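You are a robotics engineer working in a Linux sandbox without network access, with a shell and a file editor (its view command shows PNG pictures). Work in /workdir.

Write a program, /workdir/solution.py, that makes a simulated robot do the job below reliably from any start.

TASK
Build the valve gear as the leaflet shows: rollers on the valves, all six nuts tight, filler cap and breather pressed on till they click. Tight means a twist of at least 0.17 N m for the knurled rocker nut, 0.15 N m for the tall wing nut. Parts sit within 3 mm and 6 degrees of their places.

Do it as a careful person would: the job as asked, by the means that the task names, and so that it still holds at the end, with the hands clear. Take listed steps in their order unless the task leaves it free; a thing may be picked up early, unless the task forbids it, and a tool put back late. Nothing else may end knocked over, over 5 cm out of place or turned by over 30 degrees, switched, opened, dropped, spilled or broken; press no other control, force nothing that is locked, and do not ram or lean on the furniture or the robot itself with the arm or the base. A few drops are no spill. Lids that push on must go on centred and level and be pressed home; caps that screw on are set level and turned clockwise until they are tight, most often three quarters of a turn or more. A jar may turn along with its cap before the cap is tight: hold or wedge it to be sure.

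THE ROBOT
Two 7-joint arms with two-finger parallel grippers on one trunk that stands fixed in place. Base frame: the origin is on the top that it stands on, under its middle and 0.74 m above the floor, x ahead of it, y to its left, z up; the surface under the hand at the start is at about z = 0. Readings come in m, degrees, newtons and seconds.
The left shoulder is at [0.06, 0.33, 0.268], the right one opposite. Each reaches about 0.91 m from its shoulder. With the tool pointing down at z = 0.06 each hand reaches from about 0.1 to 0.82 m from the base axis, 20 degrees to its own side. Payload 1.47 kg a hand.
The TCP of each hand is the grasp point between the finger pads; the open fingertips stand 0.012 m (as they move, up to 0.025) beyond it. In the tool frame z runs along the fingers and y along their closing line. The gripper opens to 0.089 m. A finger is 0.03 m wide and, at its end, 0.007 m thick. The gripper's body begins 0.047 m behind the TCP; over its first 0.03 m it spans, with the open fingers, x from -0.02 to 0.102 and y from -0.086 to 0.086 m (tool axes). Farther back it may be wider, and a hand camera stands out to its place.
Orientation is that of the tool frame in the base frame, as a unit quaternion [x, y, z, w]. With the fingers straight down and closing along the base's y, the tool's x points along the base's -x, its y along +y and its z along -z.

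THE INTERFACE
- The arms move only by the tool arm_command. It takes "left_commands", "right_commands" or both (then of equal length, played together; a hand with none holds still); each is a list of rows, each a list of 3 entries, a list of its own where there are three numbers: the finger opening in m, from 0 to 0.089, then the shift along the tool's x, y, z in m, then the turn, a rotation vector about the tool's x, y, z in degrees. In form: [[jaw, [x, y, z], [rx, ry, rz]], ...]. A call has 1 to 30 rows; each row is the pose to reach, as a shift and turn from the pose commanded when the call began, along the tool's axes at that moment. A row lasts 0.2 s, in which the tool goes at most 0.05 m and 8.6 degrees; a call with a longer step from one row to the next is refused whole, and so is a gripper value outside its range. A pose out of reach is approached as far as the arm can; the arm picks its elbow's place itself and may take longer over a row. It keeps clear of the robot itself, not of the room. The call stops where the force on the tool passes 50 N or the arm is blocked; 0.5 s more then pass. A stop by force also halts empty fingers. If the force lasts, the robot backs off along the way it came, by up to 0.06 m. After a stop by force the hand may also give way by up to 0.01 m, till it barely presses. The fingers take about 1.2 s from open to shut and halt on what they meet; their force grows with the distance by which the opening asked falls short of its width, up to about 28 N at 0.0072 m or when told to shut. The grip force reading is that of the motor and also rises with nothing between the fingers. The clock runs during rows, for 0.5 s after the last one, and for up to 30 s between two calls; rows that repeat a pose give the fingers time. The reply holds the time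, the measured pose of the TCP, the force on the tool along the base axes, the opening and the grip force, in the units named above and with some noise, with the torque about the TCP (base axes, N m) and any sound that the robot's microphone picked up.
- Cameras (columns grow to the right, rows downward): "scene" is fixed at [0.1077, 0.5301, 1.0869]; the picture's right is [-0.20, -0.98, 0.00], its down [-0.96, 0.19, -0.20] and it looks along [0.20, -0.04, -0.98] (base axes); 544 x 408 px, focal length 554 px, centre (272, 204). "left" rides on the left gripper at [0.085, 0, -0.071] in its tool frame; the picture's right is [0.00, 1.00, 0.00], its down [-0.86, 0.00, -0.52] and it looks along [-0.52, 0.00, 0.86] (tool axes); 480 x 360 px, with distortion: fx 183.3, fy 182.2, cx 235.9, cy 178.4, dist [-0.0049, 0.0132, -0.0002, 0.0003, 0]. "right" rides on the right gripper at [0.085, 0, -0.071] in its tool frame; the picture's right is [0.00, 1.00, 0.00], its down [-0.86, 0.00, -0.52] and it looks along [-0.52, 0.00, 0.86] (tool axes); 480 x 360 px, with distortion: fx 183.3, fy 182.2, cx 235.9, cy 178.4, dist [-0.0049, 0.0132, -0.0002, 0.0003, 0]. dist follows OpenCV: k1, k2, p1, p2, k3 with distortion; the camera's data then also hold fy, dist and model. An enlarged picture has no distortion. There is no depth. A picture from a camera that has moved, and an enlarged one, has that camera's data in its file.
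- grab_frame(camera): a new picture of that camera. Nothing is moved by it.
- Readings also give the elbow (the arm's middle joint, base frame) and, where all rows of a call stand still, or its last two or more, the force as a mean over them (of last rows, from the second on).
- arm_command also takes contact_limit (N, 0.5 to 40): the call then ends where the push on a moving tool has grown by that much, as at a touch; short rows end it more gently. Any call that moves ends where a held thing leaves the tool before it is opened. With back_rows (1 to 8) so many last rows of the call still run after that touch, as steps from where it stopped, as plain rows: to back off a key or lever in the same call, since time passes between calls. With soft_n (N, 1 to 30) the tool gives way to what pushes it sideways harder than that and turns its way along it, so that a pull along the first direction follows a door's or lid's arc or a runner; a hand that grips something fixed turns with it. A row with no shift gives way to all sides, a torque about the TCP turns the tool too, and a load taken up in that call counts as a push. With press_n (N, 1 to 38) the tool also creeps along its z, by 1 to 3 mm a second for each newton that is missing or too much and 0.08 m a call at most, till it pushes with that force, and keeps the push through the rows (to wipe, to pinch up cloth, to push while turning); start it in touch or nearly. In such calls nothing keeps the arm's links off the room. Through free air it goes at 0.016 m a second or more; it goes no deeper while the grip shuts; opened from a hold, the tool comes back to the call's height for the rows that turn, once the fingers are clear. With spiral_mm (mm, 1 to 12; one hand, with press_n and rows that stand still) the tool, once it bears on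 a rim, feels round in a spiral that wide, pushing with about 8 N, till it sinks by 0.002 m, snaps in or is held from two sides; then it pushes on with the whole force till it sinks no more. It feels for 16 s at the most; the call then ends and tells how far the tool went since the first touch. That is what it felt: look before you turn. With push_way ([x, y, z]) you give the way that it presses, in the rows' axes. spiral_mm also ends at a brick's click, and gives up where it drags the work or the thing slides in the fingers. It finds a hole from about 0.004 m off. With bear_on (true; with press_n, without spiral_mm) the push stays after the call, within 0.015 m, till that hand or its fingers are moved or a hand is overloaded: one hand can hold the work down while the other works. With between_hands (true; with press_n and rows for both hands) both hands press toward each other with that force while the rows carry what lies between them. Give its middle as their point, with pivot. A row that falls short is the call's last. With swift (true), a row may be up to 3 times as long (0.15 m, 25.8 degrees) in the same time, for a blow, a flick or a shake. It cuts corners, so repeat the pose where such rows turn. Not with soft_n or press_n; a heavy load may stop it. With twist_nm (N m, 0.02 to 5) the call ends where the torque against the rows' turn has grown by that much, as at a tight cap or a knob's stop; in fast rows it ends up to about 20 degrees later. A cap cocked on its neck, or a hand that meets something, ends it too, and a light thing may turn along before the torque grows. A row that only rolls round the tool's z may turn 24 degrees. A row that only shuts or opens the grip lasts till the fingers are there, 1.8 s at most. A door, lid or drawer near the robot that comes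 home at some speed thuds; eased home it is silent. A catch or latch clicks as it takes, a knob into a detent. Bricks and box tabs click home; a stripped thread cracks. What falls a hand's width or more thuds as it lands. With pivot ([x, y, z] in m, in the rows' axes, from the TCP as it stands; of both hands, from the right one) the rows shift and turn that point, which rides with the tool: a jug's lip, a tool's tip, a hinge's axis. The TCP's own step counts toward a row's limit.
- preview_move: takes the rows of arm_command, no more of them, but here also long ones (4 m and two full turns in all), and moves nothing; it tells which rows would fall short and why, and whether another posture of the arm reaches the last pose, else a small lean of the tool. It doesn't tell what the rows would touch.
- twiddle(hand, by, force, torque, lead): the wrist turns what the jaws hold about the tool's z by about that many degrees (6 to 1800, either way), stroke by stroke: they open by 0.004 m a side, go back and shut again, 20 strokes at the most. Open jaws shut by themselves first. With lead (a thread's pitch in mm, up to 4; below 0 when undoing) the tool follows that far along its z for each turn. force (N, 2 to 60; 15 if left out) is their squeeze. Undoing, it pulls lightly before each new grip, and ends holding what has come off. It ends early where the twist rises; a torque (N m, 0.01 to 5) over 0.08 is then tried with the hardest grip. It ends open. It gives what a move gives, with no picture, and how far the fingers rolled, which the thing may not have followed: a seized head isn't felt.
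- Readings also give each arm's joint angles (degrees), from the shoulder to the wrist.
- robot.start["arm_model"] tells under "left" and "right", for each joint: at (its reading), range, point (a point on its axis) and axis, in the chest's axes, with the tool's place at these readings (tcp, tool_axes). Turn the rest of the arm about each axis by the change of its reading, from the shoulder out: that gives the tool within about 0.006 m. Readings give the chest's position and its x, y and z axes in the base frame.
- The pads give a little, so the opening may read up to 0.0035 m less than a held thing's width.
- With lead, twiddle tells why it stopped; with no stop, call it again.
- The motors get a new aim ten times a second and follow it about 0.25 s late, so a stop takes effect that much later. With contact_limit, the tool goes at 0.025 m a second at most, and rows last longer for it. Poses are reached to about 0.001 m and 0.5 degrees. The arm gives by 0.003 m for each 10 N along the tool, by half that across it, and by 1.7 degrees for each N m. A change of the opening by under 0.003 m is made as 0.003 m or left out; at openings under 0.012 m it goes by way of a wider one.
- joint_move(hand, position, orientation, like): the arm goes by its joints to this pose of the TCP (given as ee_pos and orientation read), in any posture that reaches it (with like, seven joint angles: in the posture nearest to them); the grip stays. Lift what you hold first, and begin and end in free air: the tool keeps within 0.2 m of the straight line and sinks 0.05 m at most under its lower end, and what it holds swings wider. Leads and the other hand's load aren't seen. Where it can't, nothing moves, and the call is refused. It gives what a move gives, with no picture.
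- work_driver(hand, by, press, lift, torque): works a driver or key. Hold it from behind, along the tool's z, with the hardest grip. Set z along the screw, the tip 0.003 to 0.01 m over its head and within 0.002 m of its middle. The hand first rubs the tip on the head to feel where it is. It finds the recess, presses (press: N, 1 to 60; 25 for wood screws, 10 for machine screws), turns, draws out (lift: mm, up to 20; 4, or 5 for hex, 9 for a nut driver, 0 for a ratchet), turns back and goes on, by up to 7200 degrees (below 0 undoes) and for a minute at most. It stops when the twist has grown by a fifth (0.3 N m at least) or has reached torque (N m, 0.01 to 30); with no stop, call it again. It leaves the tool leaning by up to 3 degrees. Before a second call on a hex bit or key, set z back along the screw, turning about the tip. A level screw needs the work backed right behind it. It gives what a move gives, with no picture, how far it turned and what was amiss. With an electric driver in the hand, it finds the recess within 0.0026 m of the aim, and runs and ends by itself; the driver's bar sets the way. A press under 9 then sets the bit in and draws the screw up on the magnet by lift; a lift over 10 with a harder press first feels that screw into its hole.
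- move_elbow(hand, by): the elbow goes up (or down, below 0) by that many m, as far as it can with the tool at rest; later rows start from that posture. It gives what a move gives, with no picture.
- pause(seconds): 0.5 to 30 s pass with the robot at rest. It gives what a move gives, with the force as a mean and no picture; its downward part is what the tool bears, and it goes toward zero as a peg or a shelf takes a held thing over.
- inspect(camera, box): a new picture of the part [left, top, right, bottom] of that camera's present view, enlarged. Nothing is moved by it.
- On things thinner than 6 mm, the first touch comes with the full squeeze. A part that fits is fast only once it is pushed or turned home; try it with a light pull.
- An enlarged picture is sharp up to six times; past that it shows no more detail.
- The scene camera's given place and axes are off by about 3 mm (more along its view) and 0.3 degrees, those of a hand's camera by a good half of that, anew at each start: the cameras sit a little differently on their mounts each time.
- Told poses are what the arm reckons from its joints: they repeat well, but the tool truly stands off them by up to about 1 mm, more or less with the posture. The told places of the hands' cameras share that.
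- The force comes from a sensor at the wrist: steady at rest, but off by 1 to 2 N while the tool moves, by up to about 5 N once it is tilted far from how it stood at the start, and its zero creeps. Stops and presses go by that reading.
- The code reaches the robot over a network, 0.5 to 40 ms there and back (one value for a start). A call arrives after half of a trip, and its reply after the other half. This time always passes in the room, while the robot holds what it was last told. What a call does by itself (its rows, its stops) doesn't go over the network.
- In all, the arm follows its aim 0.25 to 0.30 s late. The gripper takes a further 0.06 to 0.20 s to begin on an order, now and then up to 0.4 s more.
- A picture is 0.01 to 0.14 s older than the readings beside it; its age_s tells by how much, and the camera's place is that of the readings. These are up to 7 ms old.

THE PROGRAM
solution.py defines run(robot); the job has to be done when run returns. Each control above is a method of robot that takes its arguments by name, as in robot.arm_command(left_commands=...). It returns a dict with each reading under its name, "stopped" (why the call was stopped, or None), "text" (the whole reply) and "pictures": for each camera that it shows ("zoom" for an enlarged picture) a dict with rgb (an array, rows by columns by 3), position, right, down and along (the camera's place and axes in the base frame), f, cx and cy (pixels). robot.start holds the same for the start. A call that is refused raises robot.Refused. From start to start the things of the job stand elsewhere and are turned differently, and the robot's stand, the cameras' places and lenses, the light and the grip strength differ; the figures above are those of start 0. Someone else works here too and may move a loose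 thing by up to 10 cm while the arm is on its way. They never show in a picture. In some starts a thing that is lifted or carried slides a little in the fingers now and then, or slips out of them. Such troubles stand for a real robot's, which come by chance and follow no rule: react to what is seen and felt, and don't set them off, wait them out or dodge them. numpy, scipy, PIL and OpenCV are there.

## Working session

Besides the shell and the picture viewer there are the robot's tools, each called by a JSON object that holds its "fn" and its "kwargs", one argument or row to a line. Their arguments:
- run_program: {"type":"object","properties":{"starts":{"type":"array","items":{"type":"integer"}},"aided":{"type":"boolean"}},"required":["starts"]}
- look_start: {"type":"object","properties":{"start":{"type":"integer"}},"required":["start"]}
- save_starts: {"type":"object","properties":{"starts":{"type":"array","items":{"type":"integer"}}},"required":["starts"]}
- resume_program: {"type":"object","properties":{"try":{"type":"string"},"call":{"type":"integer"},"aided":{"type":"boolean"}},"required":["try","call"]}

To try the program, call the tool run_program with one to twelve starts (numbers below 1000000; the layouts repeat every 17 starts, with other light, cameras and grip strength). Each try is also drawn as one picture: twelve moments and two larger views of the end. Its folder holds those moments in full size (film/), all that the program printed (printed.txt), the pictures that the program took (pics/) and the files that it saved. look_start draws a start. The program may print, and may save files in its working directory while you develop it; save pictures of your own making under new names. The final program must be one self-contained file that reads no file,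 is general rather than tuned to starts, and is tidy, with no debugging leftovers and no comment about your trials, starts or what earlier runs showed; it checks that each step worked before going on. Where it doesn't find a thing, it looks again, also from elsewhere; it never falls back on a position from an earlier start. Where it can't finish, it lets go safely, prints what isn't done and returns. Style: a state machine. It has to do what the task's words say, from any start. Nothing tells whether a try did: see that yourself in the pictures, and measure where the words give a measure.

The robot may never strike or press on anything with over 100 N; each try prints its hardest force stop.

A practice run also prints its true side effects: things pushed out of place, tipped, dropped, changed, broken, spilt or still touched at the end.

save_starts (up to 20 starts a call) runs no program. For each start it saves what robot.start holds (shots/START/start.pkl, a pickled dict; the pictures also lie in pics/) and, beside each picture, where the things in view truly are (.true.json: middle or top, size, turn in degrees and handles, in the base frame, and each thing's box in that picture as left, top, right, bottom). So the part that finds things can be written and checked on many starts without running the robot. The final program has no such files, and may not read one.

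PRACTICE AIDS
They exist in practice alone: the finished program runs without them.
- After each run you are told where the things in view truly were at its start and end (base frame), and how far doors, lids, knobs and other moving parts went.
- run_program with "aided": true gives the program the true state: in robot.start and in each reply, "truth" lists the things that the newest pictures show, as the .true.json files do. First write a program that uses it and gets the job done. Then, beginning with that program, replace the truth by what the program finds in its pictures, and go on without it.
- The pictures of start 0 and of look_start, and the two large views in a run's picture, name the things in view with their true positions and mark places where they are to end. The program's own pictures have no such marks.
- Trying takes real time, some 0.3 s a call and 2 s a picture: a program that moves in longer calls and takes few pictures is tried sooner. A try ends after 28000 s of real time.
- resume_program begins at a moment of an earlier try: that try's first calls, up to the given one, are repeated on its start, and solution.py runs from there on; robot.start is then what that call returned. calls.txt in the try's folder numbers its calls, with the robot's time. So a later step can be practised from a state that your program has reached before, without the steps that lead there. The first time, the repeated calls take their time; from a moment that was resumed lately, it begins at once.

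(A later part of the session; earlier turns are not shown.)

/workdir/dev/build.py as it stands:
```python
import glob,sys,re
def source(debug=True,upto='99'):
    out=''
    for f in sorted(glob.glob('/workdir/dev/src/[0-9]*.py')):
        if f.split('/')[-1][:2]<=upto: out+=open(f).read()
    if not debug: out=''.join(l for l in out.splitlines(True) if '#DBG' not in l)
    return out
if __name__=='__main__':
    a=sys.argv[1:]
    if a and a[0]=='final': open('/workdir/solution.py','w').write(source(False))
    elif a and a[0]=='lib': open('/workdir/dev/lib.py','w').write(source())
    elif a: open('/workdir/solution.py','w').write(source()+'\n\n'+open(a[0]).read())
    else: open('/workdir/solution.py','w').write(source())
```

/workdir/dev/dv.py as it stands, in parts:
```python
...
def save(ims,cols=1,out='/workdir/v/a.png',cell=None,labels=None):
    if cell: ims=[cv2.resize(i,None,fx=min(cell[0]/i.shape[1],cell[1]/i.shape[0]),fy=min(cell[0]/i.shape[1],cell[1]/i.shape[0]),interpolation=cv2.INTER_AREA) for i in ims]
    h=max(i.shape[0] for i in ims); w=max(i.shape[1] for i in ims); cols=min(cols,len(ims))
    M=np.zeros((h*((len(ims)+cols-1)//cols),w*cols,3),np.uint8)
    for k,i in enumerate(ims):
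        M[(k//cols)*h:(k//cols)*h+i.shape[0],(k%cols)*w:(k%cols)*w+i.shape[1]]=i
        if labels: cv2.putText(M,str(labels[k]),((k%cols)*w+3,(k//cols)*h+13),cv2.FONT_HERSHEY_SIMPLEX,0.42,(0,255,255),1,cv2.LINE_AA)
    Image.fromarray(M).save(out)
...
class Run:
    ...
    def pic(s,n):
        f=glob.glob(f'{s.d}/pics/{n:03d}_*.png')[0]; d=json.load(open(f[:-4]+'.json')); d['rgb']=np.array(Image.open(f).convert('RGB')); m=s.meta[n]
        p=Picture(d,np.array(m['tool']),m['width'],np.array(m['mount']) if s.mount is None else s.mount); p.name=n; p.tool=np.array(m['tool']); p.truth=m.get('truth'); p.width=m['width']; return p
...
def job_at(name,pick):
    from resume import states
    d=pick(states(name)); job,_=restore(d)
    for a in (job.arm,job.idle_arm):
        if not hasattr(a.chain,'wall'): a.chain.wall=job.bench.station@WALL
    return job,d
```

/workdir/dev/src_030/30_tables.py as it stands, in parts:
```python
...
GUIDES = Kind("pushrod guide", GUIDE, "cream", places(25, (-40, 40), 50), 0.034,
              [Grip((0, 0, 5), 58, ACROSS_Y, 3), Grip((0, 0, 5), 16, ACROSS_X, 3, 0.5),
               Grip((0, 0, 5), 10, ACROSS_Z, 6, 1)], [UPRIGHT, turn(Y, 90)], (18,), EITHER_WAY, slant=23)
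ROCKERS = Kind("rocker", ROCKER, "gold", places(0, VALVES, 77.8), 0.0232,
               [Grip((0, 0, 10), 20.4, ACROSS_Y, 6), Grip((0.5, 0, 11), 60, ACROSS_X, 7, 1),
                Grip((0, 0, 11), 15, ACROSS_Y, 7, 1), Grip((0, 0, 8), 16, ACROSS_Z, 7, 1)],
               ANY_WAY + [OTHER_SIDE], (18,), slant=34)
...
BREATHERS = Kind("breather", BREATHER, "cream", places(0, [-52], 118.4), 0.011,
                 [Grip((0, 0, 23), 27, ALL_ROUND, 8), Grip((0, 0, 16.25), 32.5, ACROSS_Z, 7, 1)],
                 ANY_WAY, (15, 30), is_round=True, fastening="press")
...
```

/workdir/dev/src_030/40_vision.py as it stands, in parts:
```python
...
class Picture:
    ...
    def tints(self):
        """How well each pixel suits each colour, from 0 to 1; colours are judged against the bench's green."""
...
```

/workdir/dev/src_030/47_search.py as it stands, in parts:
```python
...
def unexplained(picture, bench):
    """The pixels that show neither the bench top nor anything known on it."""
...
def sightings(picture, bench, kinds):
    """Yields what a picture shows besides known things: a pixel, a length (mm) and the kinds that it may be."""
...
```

```bash
cd /workdir; cat > /tmp/a.py <<'EOF'
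from dv import *
R=Run('030_start97')
job,d=job_at('030_start97',lambda S:[s for s in S if s['state']=='IDENTIFY' or getattr(s['state'],'name','')=='IDENTIFY'][0])
b=job.bench
ims=[];lab=[]
for n in (19,23,28,30,33,35,59,76):
    p=R.pic(n); ims.append(p.rgb); lab.append(n)
    ims.append(np.dstack([unexplained(p,b)*255,p.tints['green']*255,p.tints['green']*0]).astype(np.uint8)); lab.append('')
    print(n,[(px.round(),round(l),[k.name[:5] for k in c]) for px,l,c in sightings(p,b,[GUIDES,ROCKERS,BREATHERS] if 'BREATHERS' in globals() else [GUIDES,ROCKERS])])
save(ims,4,cell=(400,300),labels=lab)
EOF
./py /tmp/a.py
```

```text
19 []
23 []
28 []
30 []
33 []
35 []
59 [(array([377.,  69.]), 74, ['pushr', 'rocke', 'breat'])]
76 []
```

View /workdir/v/a.png

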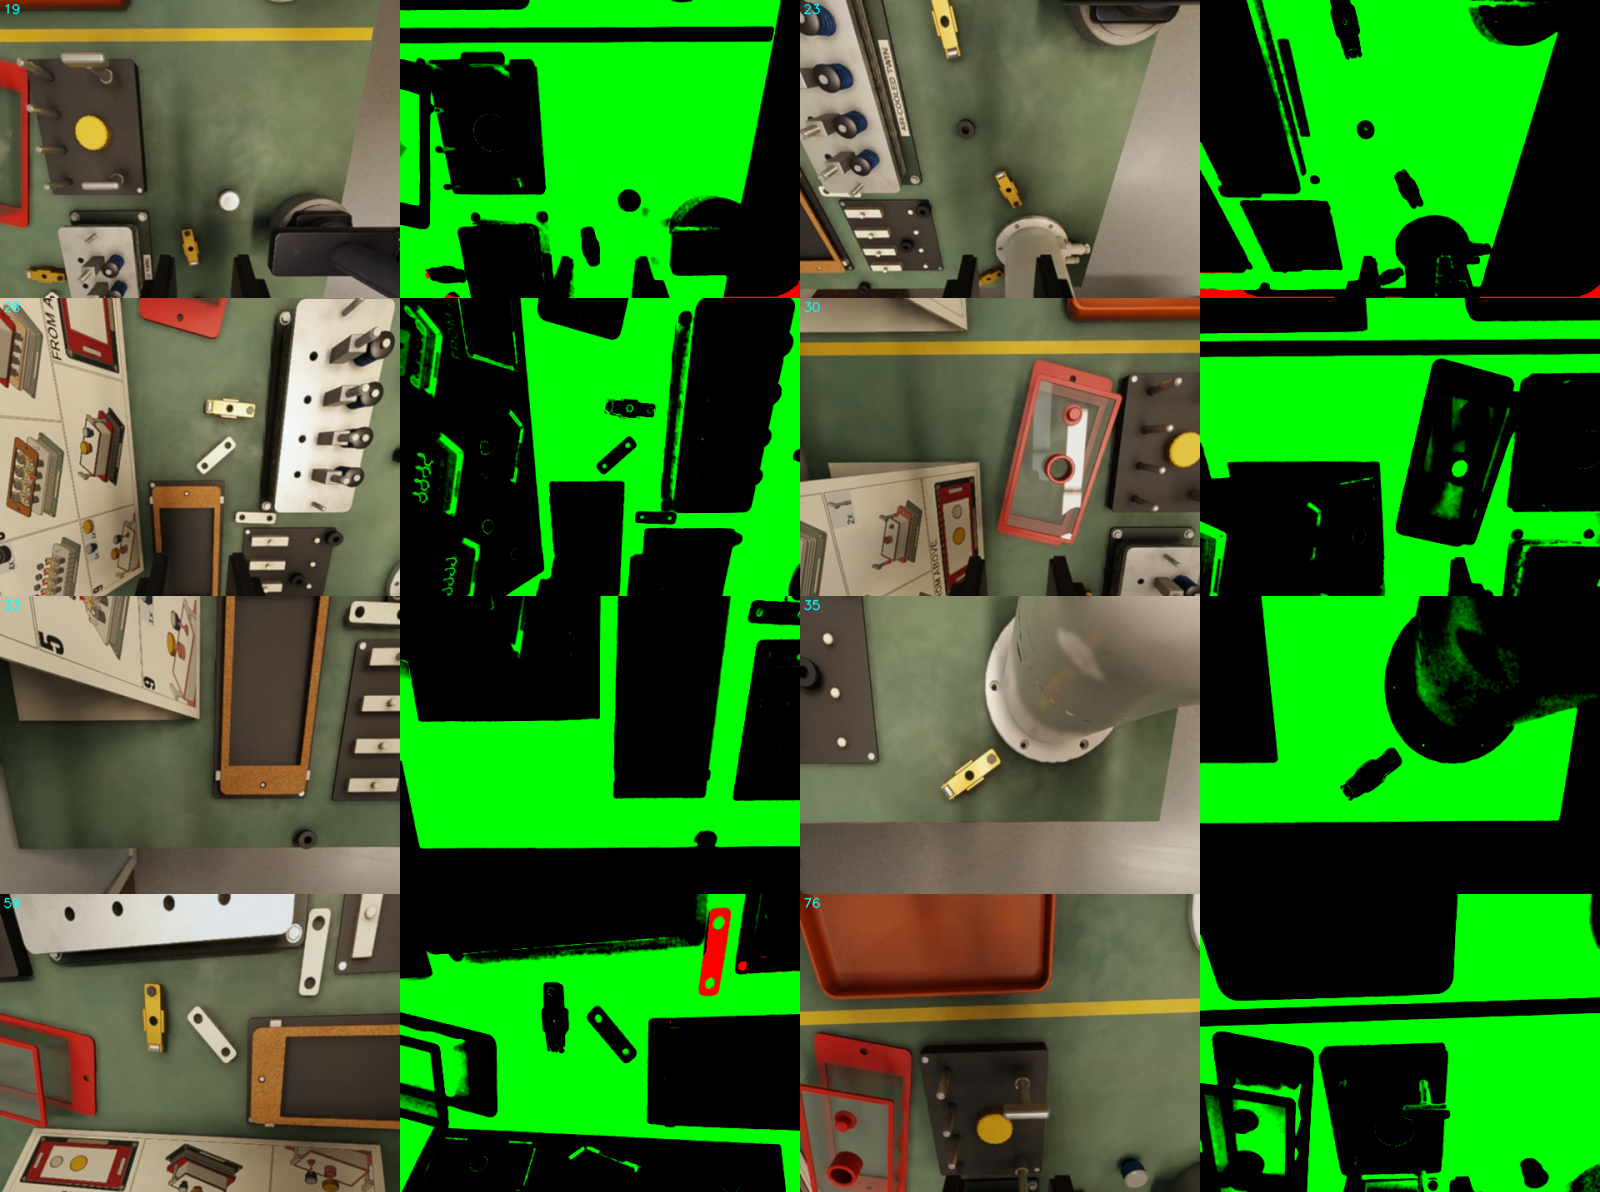

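```bash
cd /workdir; grep -n "def gripper" -B3 -A32 dev/src/30_tables.py; grep -n "CAMERA" dev/src/*.py | cut -c1-200; cat dev/src/20_shapes.py | sed -n 1,130p; grep -h calibrated runs/03*/log.txt runs/02[2-9]*/log.txt | sed 's/.*\[/[/' | tr '\n' ' '
```

```text
170-
171-
172-@lru_cache(maxsize=None)
173:def gripper(opening_mm, shut_to_mm=None):
174-    """The gripper's solids; with shut_to_mm, all that its fingers sweep while they shut that far."""
175-    half, inner = opening_mm / 2, (opening_mm if shut_to_mm is None else shut_to_mm) / 2
176-    tip = fingertip(2 * inner * MM) / MM
177-    solids = [block((-24, 35), (-54, 54), (-150, -46), "steel"), block((-58, -24), (-35, 35), (-150, -78), "black"),
178-              drum(0, 0, 90, (-290, -150), "steel"), block((66, 103), (-20, 20), (-112, -54), "clear"),
179-              block((35, 70), (-20, 20), (-150, -95), "clear")]
180-    for s in (-1, 1):
181-        solids += [block((-15, 15), (s * inner, s * (half + 7)), (tip - 38, tip), "black"),
182-                   block((-8, 8), (s * (half + 7), s * (half + 13.5)), (tip - 45, tip - 10), "black"),
183-                   strut((s * (half + 8), tip - 44), (s * (half + 44), tip - 68), 22, 16),
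184-                   strut((s * (half + 8), tip - 44), (s * 20, -68), 26, 12)]
185-    return Solids.of(solids)
186-
187-
188-@lru_cache(maxsize=None)
189:def gripper_points(opening_mm, shut_to_mm):
190-    """Points (as columns) all over the gripper as it shuts, closest together on the fingers."""
191-    solids, points = gripper(opening_mm, shut_to_mm), []
192-    for frame, half in zip(solids.frames, solids.half):
193-        behind = max(0.0, -frame[2, 3] - 0.01)
194-        half = half + min(0.1 * behind, 2 * MM)
195-        ranges = [np.linspace(-h, h, 2 + int(2 * h / (4 * MM + 0.05 * behind))) for h in half]
196-        grid = np.stack(np.meshgrid(*ranges), -1).reshape(-1, 3)
197-        points.append(carry(frame, grid[(np.abs(grid) == half).any(1)]))
198-    points = np.vstack(points)
199-    return columns(points[solids.distance(points) < 8 * MM])
dev/src/30_tables.py:155:CAMERA = pose((0.085, 0, -0.071), spin(Y * -31.2) @ spin(Z * 90))
dev/src/40_vision.py:11:        self.told = pose(carry(tool, CAMERA[:3, 3]), u @ vt)
dev/src/55_moves.py:221:            whole.T = self.T @ CAMERA
dev/src/55_moves.py:244:                T = pose(eye - carry(R, CAMERA[:3, 3])) @ R


# ---------------------------------------------------------------- solids and shapes

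@dataclass
class Solid:
    """A rounded rectangle drawn out along its own z; a cylinder when the rounding is full."""
    T: np.ndarray
    half: np.ndarray
    radius: float
    colour: str


def block(xs, ys, zs, colour, radius=0.0):
    ends = np.array([xs, ys, zs], float) * MM
    return Solid(pose(ends.mean(1)), np.abs(ends[:, 1] - ends[:, 0]) / 2, radius * MM, colour)


def slab(x, y, length, width, zs, colour, radius=0.0):
    return block((x - length / 2, x + length / 2), (y - width / 2, y + width / 2), zs, colour, radius)


def drum(x, y, diameter, zs, colour):
    return slab(x, y, diameter, diameter, zs, colour, diameter / 2)


def moved(T, solid):
    return Solid(T @ solid.T, solid.half, solid.radius, solid.colour)


class Solids:
    """Many solids as arrays, for distances and lines of sight."""

    def __init__(self, frames, half, radius, opaque):
        self.frames, self.half, self.radius, self.opaque = frames, half, radius, opaque

    @staticmethod
    def of(solids):
        return Solids(np.array([s.T for s in solids]).reshape(-1, 4, 4),
                      np.array([s.half for s in solids]).reshape(-1, 3),
                      np.array([s.radius for s in solids]), np.array([s.colour != "clear" for s in solids], bool))

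    def __add__(self, other):
        return Solids(*(np.concatenate([getattr(self, k), getattr(other, k)])
                        for k in ("frames", "half", "radius", "opaque")))

    def __getitem__(self, which):
        return Solids(self.frames[which], self.half[which], self.radius[which], self.opaque[which])

    def __len__(self):
        return len(self.radius)

    def at(self, T):
        return Solids(T @ self.frames, self.half, self.radius, self.opaque)

    def local(self, points):
        return (points[None] - self.frames[:, None, :3, 3]) @ self.frames[:, :3, :3]

    def distances(self, points):
        """Signed distance from each solid (rows) to each point (columns)."""
        q = np.abs(self.local(points)) - self.half[:, None]
        r = self.radius[:, None]
        u, v, w = q[..., 0] + r, q[..., 1] + r, q[..., 2]
        flat = np.hypot(np.maximum(u, 0), np.maximum(v, 0)) + np.minimum(np.maximum(u, v), 0) - r
        return np.hypot(np.maximum(flat, 0), np.maximum(w, 0)) + np.minimum(np.maximum(flat, w), 0)

    def distance(self, points):
        if not len(self):
            return np.full(len(points), np.inf)
        return self.distances(points).min(0)

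    def hulls(self, grown=0.0):
        """For each solid, 24 points whose convex hull it fills."""
        ring = np.array([spin(Z * a) @ X for a in range(15, 360, 30)]) / np.cos(np.radians(15))
        half, radius = self.half[:, None], self.radius[:, None, None]
        rim, end = np.sign(ring) * (half - radius) + (radius + grown) * ring, (half + grown) * Z
        return carry_all(self.frames, np.concatenate([rim + end, rim - end], 1))

    def hide(self, points, eye, own=None):
        """Which points are hidden from the eye; own[i] is a solid that does not count for point i."""
        if not len(self) or not len(points):
            return np.zeros(len(points), bool)
        middle = self.frames[:, :3, 3] - eye
        rays = unit(points - eye)
        along = middle @ rays.T
        close = (middle ** 2).sum(1)[:, None] - along ** 2 < (self.half ** 2).sum(1)[:, None]
        s, p = np.nonzero(close & self.opaque[:, None])
        if own is not None:
            s, p = s[own[p] != s], p[own[p] != s]
        axes = self.frames[s, :3, :3]
        start = np.einsum("ni,nij->nj", points[p] - self.frames[s, :3, 3], axes)
        way = np.einsum("ni,nij->nj", eye - points[p], axes) + 1e-12
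        is_round = self.radius[s] > 0.99 * self.half[s, :2].max(1)
        half = self.half[s] - 0.2 * MM - np.outer(np.where(is_round, 0, 0.2 * self.radius[s]), (1, 1, 0))
        a, b = (-half - start) / way, (half - start) / way
        enter, leave = np.maximum(np.minimum(a, b).max(1), 0), np.minimum(np.maximum(a, b).min(1), 1)
        t = np.clip(-(start * way)[:, :2].sum(1) / (way[:, :2] ** 2).sum(1), enter, leave)
        off_axis = np.linalg.norm((start + t[:, None] * way)[:, :2], axis=1)
        hit = (enter < leave) & (~is_round | (off_axis < half[:, 0]))
        return np.bincount(p[hit], minlength=len(points)) > 0


def outline(solid, step):
    """Points round a solid's cross-section, about a step apart, and the outward normals there."""
    a, b = solid.half[:2] - solid.radius
    points, normals = [], []
    for k, (sx, sy) in enumerate(((1, 1), (-1, 1), (-1, -1), (1, -1))):
        n = int(np.ceil(np.pi / 2 * solid.radius / step))
        for t in (k + (np.arange(n) + 0.5) / max(n, 1)) * np.pi / 2:
            normals.append(np.array([np.cos(t), np.sin(t), 0]))
            points.append(np.array([sx * a, sy * b, 0]) + solid.radius * normals[-1])
        normal = np.round(spin(Z * 90 * (k + 1)) @ X)
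        length = 2 * (b if k % 2 else a)
        n = int(round(length / step))
        for t in (np.arange(n) + 0.5) / max(n, 1):
            normals.append(normal)
            points.append(np.array([sx * a, sy * b, 0]) + solid.radius * normal + t * length * np.cross(Z, normal))
    return np.array(points), np.array(normals)


def spread(half, step):
    n = max(1, int(round(2 * half / step)))
    return ((np.arange(n) + 0.5) / n * 2 - 1) * half


class Shape:
    """Solids and the rims of their holes, sampled into edge points and skin points.

    holes: (x, y, z, diameter, +1 or -1 for the way that the face looks), in millimetres.
    """
[ 0.  -0.6  1.1] [-0.6  1.3  1.5] [-1.  -1.6  0.3] [ 0.1 -0.1  4.1] [-0.8 -2.2 -0.2] [-2.   0.2 -3. ] [ 1.8 -0.7  1.6] [-0.1 -0.7  0.9] [-1.4  0.2 -2.2] [-0.6  0.4 -1.8] [ 0.4 -1.6 -0.6] [-0.8  0.1 -0.9] [ 0.2 -0.1  2.5] [-0.1  0.   1.3] [ 1.5 -1.  -1.7] [ 1.2 -1.6 -2.4] [-0.9 -0.1  2.8] [ 0.8 -0.6  2.3] [ 0.7 -1.4  1.7] [ 0.2  0.4 -0.8] [-0.1 -1.2  1. ] [-1.   0.8  0.1] [-0.6  0.6  2.4] [-0.7 -0.3 -2.7] [ 1.4 -1.   4.4] [-1.   0.5  0.8] [ 0.8 -0.9  3.5] [-0.5  0.5  0.9] [-0.8 -1.6  2. ] [-0.6  1.   1.5] [-1.4 -1.  -1.4] [-1.  -2.8  0.7] [-0.2 -0.9 -2.2] [ 1.8 -1.5 -0.7] [-0.8  2.   2.5] [ 0.3 -1.3  1.3] [-1.5 -0.5  1.2] [-0.8 -0.6  3.2] [-0.4 -1.1 -1. ] [-1.5 -1.9 -0.8] [-1.2 -0.8  0.8] [-0.1  0.6  0.4] [ 0.4 -1.1 -1. ] [-2.  -0.   1.9] [-1.5 -0.2  4.9] [0.7 0.3 3.9] [ 0.5 -2.   0.7] [ 0.4 -1.8  4.2] [-2.1  0.  -0.7] [-0.4 -0.5  2.3] [0.3 0.1 1. ] [-0.8 -0.7  3.2] [0.7 0.  3.9] [-0.4 -0.8  2.2] [-1.4 -0.1  5. ] [ 0.7 -0.1  4. ] [ 0.6 -1.9  0.6] [-2.  -0.2  0.1] [-0.5 -0.6  2.2] [0.2 0.2 1. ] 
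```

```bash
cd /workdir; grep -n "passed its limit" -B7 -A3 runs/030_start95/trace.txt | cut -c1-330; grep -n "plan seat" runs/030_start9[3-9]/log.txt runs/030_start100/log.txt | grep "w 0.01" | cut -c1-220; grep -n "GASKET\b\|GASKETS" -A4 dev/src/30_tables.py | cut -c1-200
```

```text
352-1582.7 1378 l n0 joint_move [-31. -29.   0. 149.  -0.  60.  59.] (332.5,492.3,200.1) yaw 90.0 tilt 0.2v w0.008 F[0.9, 0.5, -0.7] T[-0.06, 0.14, -0.01] q[-30, -29, -1, 149, 0, 60, 59] 
353-1584.0 1379 l n4  (332.6,492.4,160.1) yaw 89.8 tilt 0.2v w0.008 F[1.2, 0.4, -0.5] T[-0.04, 0.2, -0.02] q[-30, -25, -1, 153, 0, 52, 59] 
354-1585.0 1379 l n2  (332.6,492.4,160.3) yaw 89.8 tilt 0.2v w0.008 F[1.2, 0.3, -0.6] T[-0.04, 0.19, -0.02] q[-30, -25, -1, 153, 0, 52, 59] 
355-1588.9 1382 l n17 {'contact_limit': 4} (333.0,492.6,103.4) yaw 89.8 tilt 0.2v w0.008 F[1.0, 0.4, -0.5] T[-0.05, 0.16, -0.01] q[-30, -18, -1, 158, 0, 40, 59] 
356-1590.6 1385 l n2  (332.9,492.6,103.8) yaw 89.8 tilt 0.4v w0.008 F[0.9, 0.5, -0.4] T[-0.06, 0.16, -0.01] q[-30, -17, -1, 157, 0, 40, 59] 
357-1593.0 1387 l n9 {'contact_limit': 6} (332.7,492.6,90.5) yaw 89.8 tilt 0.4v w0.008 F[1.1, 0.8, -0.6] T[-0.06, 0.15, -0.01] q[-30, -15, -1, 158, 0, 37, 59] 
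358-1594.8 1390 l n2  (334.1,492.7,90.7) yaw 89.8 tilt 0.3v w0.0113 F[4.6, 0.2, -1.5] T[-0.04, 0.16, 0.03] q[-30, -15, -1, 158, 0, 37, 60] 
359:1596.1 1392 l n6  (333.2,492.7,101.8) yaw 90.0 tilt 0.7v w0.0103 F[1.3, 0.6, 0.0] T[-0.04, 0.13, 0.0] q[-30, -16, -1, 157, 0, 40, 59] stops so far: 1, the hardest at 54 N | stopped in row 5 (left hand): the force on the tool passed its limit at 54 N (the readings are from after the stop); the commanded pose is now the measur
360-1598.6 1394 l n10 {'contact_limit': 10} (333.1,492.1,141.2) yaw 90.0 tilt 0.8v w0.0124 F[0.7, 0.5, -0.8] T[-0.07, 0.13, -0.02] q[-30, -22, -1, 154, 0, 49, 60] stops so far: 1, the hardest at 54 N
361-1600.8 1395 l n7  (289.2,495.8,300.7) yaw 89.9 tilt 5.8v w0.0405 F[0.9, 0.4, -0.4] T[-0.06, 0.15, -0.03] q[-31, -36, -6, 136, 1, 83, 53] stops so far: 1, the hardest at 54 N
362-1603.6 1397 l n10  (289.0,395.4,279.5) yaw 41.2 tilt 21.8v w0.0405 F[0.9, 0.3, -0.5] T[0.0, 0.14, 0.04] q[-14, -49, 14, 149, -11, 82, 40] stops so far: 1, the hardest at 54 N
runs/030_start98/log.txt:111:  plan seat (453.5,459.0,27.0) yaw 124.2 tilt 0.0v G (-0.0,-0.0,27.0) yaw 90.0 tilt 0.0v w 0.016 open 0.028 0.6
runs/030_start98/log.txt:166:  plan seat (458.4,503.3,27.0) yaw 89.6 tilt 0.1v G (0.0,0.0,27.0) yaw 90.0 tilt 0.0v w 0.016 open 0.028 0.7
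22:GASKET = Shape([*(block((s * 38.8, s * 47), (-76, 76), (0, 4), "cork") for s in (-1, 1)),
23-                *(block((-47, 47), (s * 76, s * 106), (0, 4), "cork") for s in (-1, 1))],
24-               [(0, y, z, 7, side) for y in END_STUDS for z, side in ((0, -1), (4, 1))], 2.5)
25-COVER = Shape([*(block((-47, 47), (s * 76.3, s * 106), (0, 4.4), "red") for s in (-1, 1)),
26-               *(block((s * 39.5, s * 47), (-76.3, 76.3), (0, 4.4), "red") for s in (-1, 1)),
--
134:GASKETS = Kind("gasket", GASKET, "cork", places(0, [0], 50), 0.025,
135-               [Grip((x, 0, 2), 8.2, ACROSS_X, 3) for x in (-42.9, 42.9)], [UPRIGHT], (8, 20), EITHER_WAY,
136-               fall=0.016, rolls=(0, -6, 6, -13, 13, -21, 21), leeway=-2, plain=0.47)
137-COVERS = Kind("cover", COVER, "red", places(0, [0], 54), 0.021,
138-              [Grip((0, 0, 76), 27.6, ALL_ROUND, 8)], [UPRIGHT], (8,), slant=12, plain=0.4)
--
150:LEAFLET_ORDER = (RODS, GUIDES, ROCKERS, NUTS, GASKETS, COVERS, WING_NUTS, BREATHERS, CAPS)
151-
152-
153-# ---------------------------------------------------------------- the gripper (tool frame)
154-
```

```bash
cd /workdir; cat dev/src/60_plan.py; sed -n 1,168p dev/src/30_tables.py
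```

```text
# ---------------------------------------------------------------- choosing how to take a part and put it down

STEEPEST = 58  # how far the tool may lean
MARGINS = ((6, 3, 0.0), (4, 1, 0.4), (2, 0, 1.0))  # the gaps (mm) inside and outside the open fingers, and their cost
OFFSETS = np.array([0, -4, 4, -8, 8, -12, 12, -18, 18, -27, 27, -34, 34]) * MM  # along a grip, from its middle
PITCHES = np.array([tool_down(0, pitch) for pitch in np.arange(0, 360, 11.25)])


@dataclass
class Stance:
    """A pose of the tool at a part, the opening with which the fingers come or go, and how awkward it all is.
    For taking a part: also the tool's pose in the part's frame, the width there, and whether it suits the seat."""
    T: np.ndarray
    opening: float
    cost: float
    G: np.ndarray = None
    width: float = 0.0
    to_seat: bool = False


def lean_of(tools):
    return np.degrees(np.arccos(np.clip(-tools[..., 2, 2], -1, 1)))


def lifted(tools, heights):
    """Tool poses raised at right angles to their closing lines, so that what is between the pads stays there."""
    up = unit(Z - tools[..., 2:3, 1] * tools[..., :3, 1])
    tools = tools.copy()
    tools[..., :3, 3] += up * np.expand_dims(heights / up[..., 2], -1)
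    return tools


def corners(shape, T):
    low, high = shape.cloud.min(0), shape.cloud.max(0)
    return carry(T, list(itertools.product(*zip(low, high))))


def likenesses(kind, T):
    """All poses in which a part stands as it does at T."""
    return [centred(kind.shape, T @ twin @ turned, carry(T, kind.shape.centre))
            for twin in (UPRIGHT, *kind.twins) for turned in (ALL_ROUND if kind.spins else [UPRIGHT])]


def tidied(kind, T):
    """The same pose with the part's z as high as its twins allow and, if it is round, its y level."""
    T = max((centred(kind.shape, T @ twin, carry(T, kind.shape.centre)) for twin in (UPRIGHT, *kind.twins)),
            key=lambda twin: round(twin[2, 2], 3))
    return T @ turn(Z, np.degrees(np.arctan2(-T[2, 1], -T[2, 0]))) if kind.is_round and abs(T[2, 2]) < 0.999 else T


def nearest_likeness(kind, target, T):
    """The pose, of those in which a part stands as at target, to which it turns least from T."""
    twins = [centred(kind.shape, target @ twin, carry(target, kind.shape.centre)) for twin in (UPRIGHT, *kind.twins)]
    if kind.spins:
        twins = [pose(twin[:3, 3], swung(T[:3, 2], twin[:3, 2])[:3, :3] @ T[:3, :3]) for twin in twins]
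    return min(twins, key=lambda twin: span(spin_of(twin @ inverse(T))))


def sits(kind, T, seat):
    """Whether a part at T is in its place."""
    seat, centre = nearest_likeness(kind, seat, T), kind.shape.centre
    return span(carry(T, centre), carry(seat, centre)) < 0.003 and span(spin_of(T @ inverse(seat))) < 6


def is_on_stud(part, seat):
    """Whether a part is a nut that is on the stud of its seat already."""
    return seat is not None and part.kind.torque > 0 and span(part.T[:2, 3], seat[:2, 3]) < 0.003 and tilt_of(part.T) < 12


def lies_on(upper, lower):
    """Whether lifting the lower part would lift the upper one."""
    cloud = carry(upper.T, upper.shape.cloud)
    return any(lower.shape.solids.at(shift(z=z) @ lower.T).distance(cloud).min() < -2 * MM for z in (0.006, 0.014, 0.03))


@lru_cache(maxsize=None)
def faces(shape, grip, way):
    """Points between the two faces that a grip pinches, and points at which the part is wider than that."""
    frame = pose(np.array(grip.middle) * MM) @ grip.ways[way]
    grid, across = carry(frame, box_of_shifts((50, 0, 50), 1)), frame[:3, 1] * MM
    within, beyond = ([shape.solids.distance(grid + side * (grip.width / 2 + more) * across) < 0 for side in (-1, 1)]
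                      for more in (-0.15, 1.3))
    return grid[within[0] & within[1]], np.vstack([grid[beyond[0] | beyond[1]][::3], 10 * Z + 10])


def bite(tools, points, width):
    """For each tool pose, how far inside the pads' outline the innermost of the points lies."""
    x, z = (tools[:, :3, k] @ points.T - (tools[:, :3, k] * tools[:, :3, 3]).sum(1)[:, None] for k in (0, 2))
    return np.minimum(0.015 - np.abs(x), fingertip(width) - z).max(1)


def grasps(part, grip, way, skew, relief):
    """Yields, for each margin, the tool poses at which the pads pinch a part one way, as deep as the things round it
    allow; the same in the frame of the part, which shutting turns by skew; their costs; and the opening."""
    frame, width = part.T @ pose(np.array(grip.middle) * MM) @ grip.ways[way], grip.width * MM
    tools = frame @ PITCHES @ shift(z=grip.depth * MM - fingertip(width))
    tools = tools[lean_of(tools) < STEEPEST]
    along = min(frame[:3, 0], frame[:3, 2], key=lambda axis: abs(axis[2]))
    pitch = np.degrees(np.arccos(np.minimum(1, np.abs(tools[:, :3, 2] @ frame[:3, :3]).max(1))))
    prior = (grip.cost + np.abs(OFFSETS)[:, None] / 0.015 + lean_of(tools) / 50 + pitch / 80 + abs(skew) / 12).ravel()
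    pivots = frame[:3, 3] + np.outer(OFFSETS, along)
    turns = np.repeat([pose(pivot) @ turn(Z, skew) @ pose(-pivot) for pivot in pivots], len(tools), 0)
    nominal = np.concatenate([pose(offset * along) @ tools for offset in OFFSETS])
    pinched, wider = (carry(part.T, points) for points in faces(part.shape, grip, way))
    i = np.nonzero(bite(nominal, pinched, width) > 2 * MM)[0]
    for clearance, leeway, cost in MARGINS:
        opening = min(round(grip.width + 2 * clearance + 0.6 * abs(skew)), 88)
        points = gripper_points(opening, round(grip.width))
        rise = np.maximum(0, relief.rise(turns[i] @ nominal[i], points, leeway) + 0.8 * MM)
        tools = lifted(nominal[i], rise)
        depth, turned = bite(tools, pinched, width), turns[i] @ tools
        inmost = ((corners(part.shape, part.T) - tools[:, None, :3, 3]) @ tools[:, :3, 2:3]).min((1, 2))
        fine = (depth > 2 * MM) & (bite(tools, wider, width) < -MM) & (inmost > -0.04)
        for height in (0.0, 0.006, 0.015):
            fine[fine] = relief.rise(lifted(turned[fine], height), points, leeway) < 0
        costs = prior[i] + cost + rise / 0.02 + 6 * np.maximum(0, 1 - depth / 0.007) ** 2
        if fine.any():
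            yield turned[fine], inverse(part.T) @ tools[fine], costs[fine], opening * MM


def settlings(part, G, width):
    """The ways to let a part go over the bench, squarely or askew, for each tool pose G in the part's frame:
    their costs, the directions in the part's frame that then point up, and the heights of its centre."""
    shape, back, angles = part.shape, -G[:, :3, 2], np.radians(np.arange(0, 85, 12))[:, None]
    own = shape.solids.hulls().reshape(-1, 3) - shape.centre
    hand = carry_all(G, gripper(round(width / MM) + 12, round(width / MM)).hulls().reshape(-1, 3)) - shape.centre
    found, urge = [], 5 * (1 + part.moves)
    for rest, twin in itertools.product(part.kind.rests, (UPRIGHT, *part.kind.twins)):
        up = np.tile((rest @ twin)[2, :3], (len(G), 1))
        up = unit(back * (1, 1, 0) + 1e-6 * X) if part.kind.is_round and abs(rest[2, 2]) < 0.5 else up
        aside = unit(back - (back * up).sum(1)[:, None] * up + 1e-6 * np.roll(up, 1, 1))
        ups = np.cos(angles) * up[:, None] + np.sin(angles) * aside[:, None]
        height, lean = -(ups @ own.T).min(2), np.degrees(np.arccos(np.clip((ups * back[:, None]).sum(2), -1, 1)))
        drop = np.maximum(0, 1.5 * MM - (ups @ hand.transpose(0, 2, 1)).min(2) - height)
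        weight = height + 0.25 * height[:, :1] * np.cos(angles.T)  # how high its weight is, to be on the safe side
        may_topple = np.cumsum(np.diff(weight, append=0) < 0, 1) * angles.T > 0
        cost = (urge * (tilt_of(rest) / 90 + 3 * may_topple) + (np.degrees(angles.T) / 24) ** 2 + drop / 0.003
                + np.abs(height - height[:, :1]) / 0.008 + lean / 100 + 100 * (lean > STEEPEST + 8))
        found.append((cost, ups, height + drop))
    return [np.concatenate(arrays, 1) for arrays in zip(*found)]


def suits_seat(kind, grip, G):
    """Which tool poses in a part's frame leave the tool upright enough to fit the part, or square where it may not lean."""
    lean = np.min([lean_of(twin @ G) for twin in (UPRIGHT, *kind.twins)], 0)
    is_square = (lean < 1) & (np.linalg.norm(G[:, :2, 3] / MM - grip.middle[:2], axis=1) < 1)
    return (grip.cost < 1) & (lean < kind.slant if kind.slant else is_square)


def easiest(arm, stances, path_of):
    """Yields the stances that the arm can take along a path of poses, the least awkward first."""
    waiting, ready = sorted(stances, key=lambda s: s.cost), []
    while waiting or ready:
        if ready and (not waiting or ready[0].cost < waiting[0].cost + 0.7):
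            yield ready.pop(0)
            continue
        batch, waiting = waiting[:32], waiting[32:]
        postures, strains = arm.chain.postures([path_of(s.T) for s in batch], arm.q)
        for s, cost in zip(batch, 0.7 * strains + effort(arm.q, postures)):
            s.cost += cost
        ready = sorted(ready + [s for s, strain in zip(batch, strains) if strain < HARD], key=lambda s: s.cost)


def first_reached(arm, stances):
    return next((s for s in itertools.islice(stances, 40) if arm.reaches(s.T, s.opening)), None)


def like_failed(bench, tools):
    """The cost of tool poses for being like those that have not worked."""
    return sum(2 * np.maximum(0, 1 - np.linalg.norm((tools - failed) * (1, 1, 1, 10), axis=(1, 2)) / 0.6)
               for failed in bench.failed_tools)


def options(arm, part, relief, to_seat):
    """For each way that the tool can point, the best stances for taking a part to its seat and to a free spot."""
    kind, best = part.kind, {}
    ways = [(grip, k) for grip in kind.grips for k, way in enumerate(grip.ways) if abs(part.T[2] @ way[:, 1]) < 0.5]
    skews = [0] if kind.is_round and abs(part.T[2, 2]) > 0.7 else [0, -15, 15, -30, 30]
    for (grip, way), skew in itertools.product(ways, skews):
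        for tools, G, costs, opening in grasps(part, grip, way, skew, relief):
            costs += 2 * np.maximum(0, 1 - arm.chain.off_foot(tools) / 0.02) ** 2
            costs += like_failed(arm.bench, tools)
            routes = {True: costs + 100 * ~(suits_seat(kind, grip, G) & (to_seat and not skew)),
                      False: costs + 3 + settlings(part, G, grip.width * MM)[0].min(1)}
            for (direct, costs), i in itertools.product(routes.items(), range(len(tools))):
                key = (grip, direct, *np.round(tools[i, :3, :3], 2).ravel())
                if costs[i] < (best[key].cost if key in best else 100):
                    best[key] = Stance(tools[i], opening, costs[i], G[i], grip.width * MM, direct)
    return best.values()


def at_part(arm, part, seat):
    """The best stance for taking a part: straight to its seat, if one is given, or else to a free spot; or None."""
    relief = Relief(arm.bench.solids(part))
    stances = easiest(arm, options(arm, part, relief, seat is not None), lambda T: pick_path(part, seat, T))
    return first_reached(arm, (s for s in stances if not s.to_seat or at_seat(arm, part.kind, seat, s.G, s.width, relief)))


def pick_path(part, seat, tool):
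    """The poses that taking a part leads the tool through; a nut that is on its stud is screwed on from there."""
    strokes = seat_path(part.kind, tool)[2:] if is_on_stud(part, seat) else []
    return [shift(z=0.03) @ lifted(tool, 0.015), tool, *strokes]


def seat_path(kind, tool):
    """The poses that fitting takes the tool through: over the work, down and, if it has to screw, round and up."""
    strokes = [tool @ turn(Z, a) for a in (60, 120, 180)] + [shift(z=0.03) @ tool @ HALF_TURN]
    return [shift(z=0.07) @ tool, tool] + (strokes if kind.torque else [])


def at_seat(arm, kind, seat, G, width, relief, slack=MM):
    """The best stance for fitting a part that is held at G (the tool's pose in the part's frame), or None."""
    tools, stances = shift(z=kind.fall) @ np.array(likenesses(kind, seat)) @ G, {}
    for clearance, leeway, cost in ((2, 0, 0.9), (4, 0, 0.5), (2, 2, 0.4), (4, 2, 0.0)):
        opening = round(width / MM) + 2 * clearance
        rise = relief.rise(tools, gripper_points(opening, round(width / MM)), kind.leeway + leeway)
        costs = cost + np.maximum(0, rise) / MM
        for i in np.nonzero((rise < slack) & (lean_of(tools) < kind.slant + 4))[0]:
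            if i not in stances or costs[i] < stances[i].cost:
                stances[i] = Stance(tools[i], opening * MM, costs[i])
    return next(easiest(arm, stances.values(), lambda T: seat_path(kind, T)), None)


def free_spots(bench, part):
    """Places on the bare bench and their costs: best near the part, with room round them and clear of the robot."""
    spots = carry(bench.station, box_of_shifts((200, 280, 0), 10)) * (1, 1, 0)
    solids = bench.solids(part)
    room = np.min([solids.distance(spots + height * Z) for height in (0.003, 0.06)], 0) - min(part.shape.reach, 0.05)
    to_part, to_foot, to_mast = (np.linalg.norm(spots - place, axis=1) for place in (part.centre, bench.feet[0], 0))
    costs = (to_part / 0.4 + (np.maximum(0, 0.05 - room) / 0.04) ** 2 + np.maximum(0, 0.23 - to_foot) / 0.05
             + np.maximum(0, 0.22 - to_mast) / 0.05 + np.maximum(0, -spots[:, 1]) / 0.1)
    chosen, is_open = [], room > -0.01
    while len(chosen) < 24 and is_open.any():
        chosen.append(np.argmin(costs + 100 * ~is_open))
        is_open &= np.linalg.norm(spots - spots[chosen[-1]], axis=1) > 0.025
    return spots[chosen], costs[chosen]


def at_rest(arm):
    """The best stance for letting the part in the fingers go over a free spot, as near to upright as may be; or None."""
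    part, G, width = arm.load, inverse(arm.hold), round(arm.held_width / MM)
    relief, (spots, spot_costs) = Relief(arm.bench.solids(part)), free_spots(arm.bench, part)
    (costs,), (ups,), (heights,) = settlings(part, G[None], arm.held_width)
    points, stances = np.hstack([gripper_points(width + 12, width), columns(carry(arm.hold, part.shape.cloud[::3]))]), []
    for k in np.argsort(costs)[:12]:
        turns = [centred(part.shape, turned @ swung(ups[k], Z), (heights[k] + MM) * Z) @ G for turned in ALL_ROUND[::2]]
        tools = np.concatenate([pose(spot) @ turns for spot in spots])
        total = costs[k] + np.repeat(spot_costs, len(turns)) + like_failed(arm.bench, tools)
        stances += [Stance(tools[i], (width + 12) * MM, total[i]) for i in np.nonzero(relief.rise(tools, points, 8) < 0)[0]]
    return first_reached(arm, easiest(arm, stances, lambda T: [shift(z=0.06) @ T, T]))


# ---------------------------------------------------------------- the things of the job (millimetres)
# A part's frame has its origin in the middle of its underside and z up as it is fitted.
# The station's frame is the head's: on the bench under its middle, the pushrods towards +x.

VALVES = (-60, -20, 20, 60)
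END_STUDS = (-96, 96)
NUT_PITCH, NUT_THREAD, WING_PITCH = 1.25 * MM, 8 * MM, 1.0 * MM

ROD = Shape([drum(0, 0, 7.8, (0, 69), "steel")])
GUIDE = Shape([slab(0, 0, 16, 58, (0, 10), "cream", 4.2)],
              [(0, y, z, 9, side) for y in (-20, 20) for z, side in ((0, -1), (10, 1))])
ROCKER = Shape([block((-21, 30.5), (-7.5, 7.5), (6.2, 16), "gold", 2.5),
                *(block((-9.5, 9.5), (s * 7.5, s * 10.2), (0, 16), "gold") for s in (-1, 1)),
                *(block((-29.5, -21), (s * 4.5, s * 7.5), (6.8, 15.3), "gold") for s in (-1, 1)),
                moved(shift(-25 * MM, 0, 11 * MM) @ turn(X, 90), drum(0, 0, 10, (-4.3, 4.3), "steel")),
                drum(25, 0, 8.2, (16, 19), "black")],
               [(0, 0, 16, 8.6, 1), (0, 0, 6.2, 8.6, -1)])
NUT = Shape([drum(0, 0, 22, (4, 14.8), "black"), drum(0, 0, 13.5, (0, 4), "black")],
            [(0, 0, 14.8, 9.3, 1), (0, 0, 0, 9, -1)], 1.2)
GASKET = Shape([*(block((s * 38.8, s * 47), (-76, 76), (0, 4), "cork") for s in (-1, 1)),
                *(block((-47, 47), (s * 76, s * 106), (0, 4), "cork") for s in (-1, 1))],
               [(0, y, z, 7, side) for y in END_STUDS for z, side in ((0, -1), (4, 1))], 2.5)
COVER = Shape([*(block((-47, 47), (s * 76.3, s * 106), (0, 4.4), "red") for s in (-1, 1)),
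               *(block((s * 39.5, s * 47), (-76.3, 76.3), (0, 4.4), "red") for s in (-1, 1)),
               slab(0, 0, 84, 158, (5, 62), "clear"),
               *(block((s * 38, s * 43), (-79.8, 79.8), (59, 61.3), "red") for s in (-1, 1)),
               *(block((-38, 38), (s * 74.5, s * 79.8), (59, 61.3), "red") for s in (-1, 1)),
               drum(0, 0, 27.6, (63, 84.3), "red"),
               drum(0, -52, 19.7, (62, 64), "red"), drum(0, -52, 11.6, (64, 74.2), "red")],
              [(0, y, 4.4, 7, 1) for y in END_STUDS] + [(0, 0, 84.3, 20, 1)], 2.5)
WING_NUT = Shape([drum(0, 0, 14, (0, 22.5), "steel"), drum(0, 0, 9.8, (22.5, 65), "steel"),
                  slab(0, 0, 37.5, 7.7, (65, 77), "steel", 2.5)])
CAP = Shape([drum(0, 0, 37.4, (1.5, 14.7), "yellow"), drum(0, 0, 34, (0, 1.5), "yellow")], [(0, 0, 0, 28, -1)])
BREATHER = Shape([drum(0, 0, 18.2, (0, 12), "black"), drum(0, 0, 27, (12, 28.4), "blue"),
                  drum(0, 0, 28.4, (28.4, 30.4), "steel"), drum(0, 0, 23.8, (32, 32.5), "steel")])

HEAD = Shape([slab(0, 0, 125, 233, (0, 5.5), "dark", 6), slab(0, 0, 96, 214, (5.5, 42.5), "dark", 8),
              slab(0, 0, 96, 214, (42.5, 50), "cream", 8),
              *(slab(0, y, 14.7, 14.7, (50, 83.8), "steel") for y in VALVES),
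              *(drum(0, y, 8, (83.8, 106), "steel") for y in VALVES),
              *(drum(-25, y, 19.3, (50, 77), "blue") for y in VALVES),
              *(drum(-25, y, 21, (77, 79), "black") for y in VALVES),
              *(drum(-25, y, 6.5, (79, 83.2), "steel") for y in VALVES),
              *(drum(0, y, 5.6, (50, 74.3), "steel") for y in END_STUDS)],
             [(25, y, 50, 8.4, 1) for y in VALVES], 2.5)
HOLDER = Shape([slab(0, -222, 124, 156, (0, 22), "dark", 4)], step=3)
TRAY = Shape([slab(5.5, 221.7, 139, 155.5, (0, 4), "dark", 4),
              *(slab(37.2, 222 + y, 53.7, 14.2, (4, 13.7), "cream") for y in VALVES),
              *(drum(37.2, 222 + y, 6.2, (13.7, 21), "steel") for y in VALVES),
              *(drum(-34, 222 + y, 6.2, (4, 11), "steel") for y in VALVES)], step=2.5)
RACK = Shape([slab(160.2, 185, 107.5, 223.5, (0, 4), "dark", 4),
              *(slab(160.2, 186 + y, 104.5, 10.5, (4, 11.5), "cream") for y in (-86, 86)),
              *(drum(160.2, 186 + y, 5.2, (4, 18), "steel") for y in END_STUDS)], step=2.5)
STATION = Shape(HEAD.list + HOLDER.list + TRAY.list, step=4)
LEAFLET = Shape([moved(turn(Y, 25), block((0, 6), (-219, 219), heights, "cream"))
                 for heights in ((0, 30), (30, 60), (60, 110), (110, 190), (190, 310))], step=10)
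NEIGHBOURS = Shape([block((-70, 230), (-1100, -350), (0, 60), "dark"),
                    *(moved(shift(0.235, -0.72) @ turn(Y, 25), block((0, 6), (-380, 380), heights, "cream"))
                      for heights in ((0, 110), (110, 310)))], step=15)
BENCH_TOP = ((-0.34, -0.322), (0.36, 0.353))  # the corners (m) of this station's share of the bench
WALL = shift(0.41)


@dataclass(eq=False)
class Grip:
    """Where the pads can pinch a part (mm): the middle of the closing line, the width there, the turns that take y
    to that line, and how far the fingertips may reach past it. A grip that costs 1 only serves to move the part."""
    middle: tuple
    width: float
    ways: list
    depth: float
    cost: float = 0.0


@dataclass(eq=False)
class Kind:
    """A kind of part and how it is fitted."""
    name: str
    shape: Shape
    tint: str
    seats: list  # where such parts are fitted, in the station's frame
    entry: float  # how high above its seat it meets the rim of its hole or the tip of its stud
    grips: list
    rests: list  # the ways it can lie
    leans: tuple  # by how many degrees it may lean on something
    twins: tuple = ()  # turns that leave it as it was
    is_round: bool = False
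    homes: list = field(default_factory=list)  # where such parts stand ready, if they have a stand
    slant: float = 0.0  # how far the tool may lean from the part's axis while fitting it
    fall: float = 0.0  # how far above its seat the fingers have to let go
    rolls: tuple = (0,)  # by how many degrees it may tip between the pads
    leeway: int = 0  # the gap (mm) that the open fingers keep from other things at the seat
    plain: float = 0.5  # the share of its edges that show when it is there
    plain_fallen: float = 0.5  # the same when it lies on its side
    fastening: str = ""
    torque: float = 0.0

    @property
    def is_small(self):
        return self.shape.reach < 0.05

    @property
    def spins(self):
        """Whether it may be fitted turned any way about its own axis."""
        return self.is_round or self.torque > 0


def places(x, ys, z):
    return [shift(x * MM, y * MM, z * MM) for y in ys]


UPRIGHT, ON_SIDE, OTHER_SIDE, OVERTURNED = (turn(X, a) for a in (0, 90, -90, 180))
HALF_TURN = turn(Z, 180)
ANY_WAY, EITHER_WAY = [UPRIGHT, ON_SIDE, OVERTURNED], (HALF_TURN, OVERTURNED, HALF_TURN @ OVERTURNED)
ALL_ROUND = [turn(Z, a) for a in range(0, 360, 15)]
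ACROSS_X, ACROSS_Y, ACROSS_Z = ALL_ROUND[6::12], ALL_ROUND[::12], [ON_SIDE, OTHER_SIDE]

RODS = Kind("pushrod", ROD, "steel", places(25, VALVES, 14.5), 0.0355,
            [Grip((0, 0, z), 7.8, ALL_ROUND, 7) for z in (62, 7)] + [Grip((0, 0, 34.5), 69, ACROSS_Z, 3.5, 1)],
            [ON_SIDE], (10, 20), (OVERTURNED,), True,
            homes=places(36, (-281, -241, -201, -161), 4.5), slant=57, plain=0.35, plain_fallen=0.58)
GUIDES = Kind("pushrod guide", GUIDE, "cream", places(25, (-40, 40), 50), 0.034,
              [Grip((0, 0, 5), 58, ACROSS_Y, 3), Grip((0, 0, 5), 16, ACROSS_X, 3, 0.5),
               Grip((0, 0, 5), 10, ACROSS_Z, 6, 1)], [UPRIGHT, turn(Y, 90)], (18,), EITHER_WAY, slant=23)
ROCKERS = Kind("rocker", ROCKER, "gold", places(0, VALVES, 77.8), 0.0232,
               [Grip((0, 0, 10), 20.4, ACROSS_Y, 6), Grip((0.5, 0, 11), 60, ACROSS_X, 7, 1),
                Grip((0, 0, 11), 15, ACROSS_Y, 7, 1), Grip((0, 0, 8), 16, ACROSS_Z, 7, 1)],
               ANY_WAY + [OTHER_SIDE], (18,), slant=34)
NUTS = Kind("knurled nut", NUT, "black", places(0, VALVES, 94), 0.013,
            [Grip((0, 0, 9.5), 22, ALL_ROUND, 3.5), Grip((0, 0, 7.4), 14.8, ACROSS_Z, 7, 1)],
            ANY_WAY, (20, 40), is_round=True, fastening="twiddle", torque=0.17)
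GASKETS = Kind("gasket", GASKET, "cork", places(0, [0], 50), 0.025,
               [Grip((x, 0, 2), 8.2, ACROSS_X, 3) for x in (-42.9, 42.9)], [UPRIGHT], (8, 20), EITHER_WAY,
               fall=0.016, rolls=(0, -6, 6, -13, 13, -21, 21), leeway=-2, plain=0.47)
COVERS = Kind("cover", COVER, "red", places(0, [0], 54), 0.021,
              [Grip((0, 0, 76), 27.6, ALL_ROUND, 8)], [UPRIGHT], (8,), slant=12, plain=0.4)
WING_NUTS = Kind("wing nut", WING_NUT, "steel", places(0, END_STUDS, 58.4), 0.0166,
                 [Grip((0, 0, 73), 7.7, ACROSS_Y, 7), Grip((0, 0, 40), 9.8, ALL_ROUND, 7, 1),
                  Grip((0, 0, 14), 14, ALL_ROUND, 7, 1), Grip((0, 0, 38.5), 77, ACROSS_Z, 5, 1)],
                 [UPRIGHT, ON_SIDE], (10, 20), (HALF_TURN,), homes=places(-36, (-276, -166), 22),
                 plain=0.35, plain_fallen=0.48, fastening="strokes", torque=0.15)
BREATHERS = Kind("breather", BREATHER, "cream", places(0, [-52], 118.4), 0.011,
                 [Grip((0, 0, 23), 27, ALL_ROUND, 8), Grip((0, 0, 16.25), 32.5, ACROSS_Z, 7, 1)],
                 ANY_WAY, (15, 30), is_round=True, fastening="press")
CAPS = Kind("filler cap", CAP, "yellow", places(0, [0], 130.4), 0.009,
            [Grip((0, 0, 8.5), 37.4, ALL_ROUND, 5), Grip((0, 0, 7.75), 15.5, ACROSS_Z, 9, 1)],
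            ANY_WAY, (15,), is_round=True, fastening="press")
LEAFLET_ORDER = (RODS, GUIDES, ROCKERS, NUTS, GASKETS, COVERS, WING_NUTS, BREATHERS, CAPS)


# ---------------------------------------------------------------- the gripper (tool frame)

CAMERA = pose((0.085, 0, -0.071), spin(Y * -31.2) @ spin(Z * 90))
WIDEST = 0.089


def fingertip(opening):
    """How far the fingertips stand beyond the TCP."""
    return np.sqrt(0.055 ** 2 - (opening / 2 - 0.009) ** 2) - 0.03


def strut(a, b, width, thickness):
    """A link of the gripper between two points (y, z)."""
    (ya, za), (yb, zb) = a, b
    lean = np.degrees(np.arctan2(ya - yb, zb - za))
    return moved(shift(0, ya * MM, za * MM) @ turn(X, lean),
```

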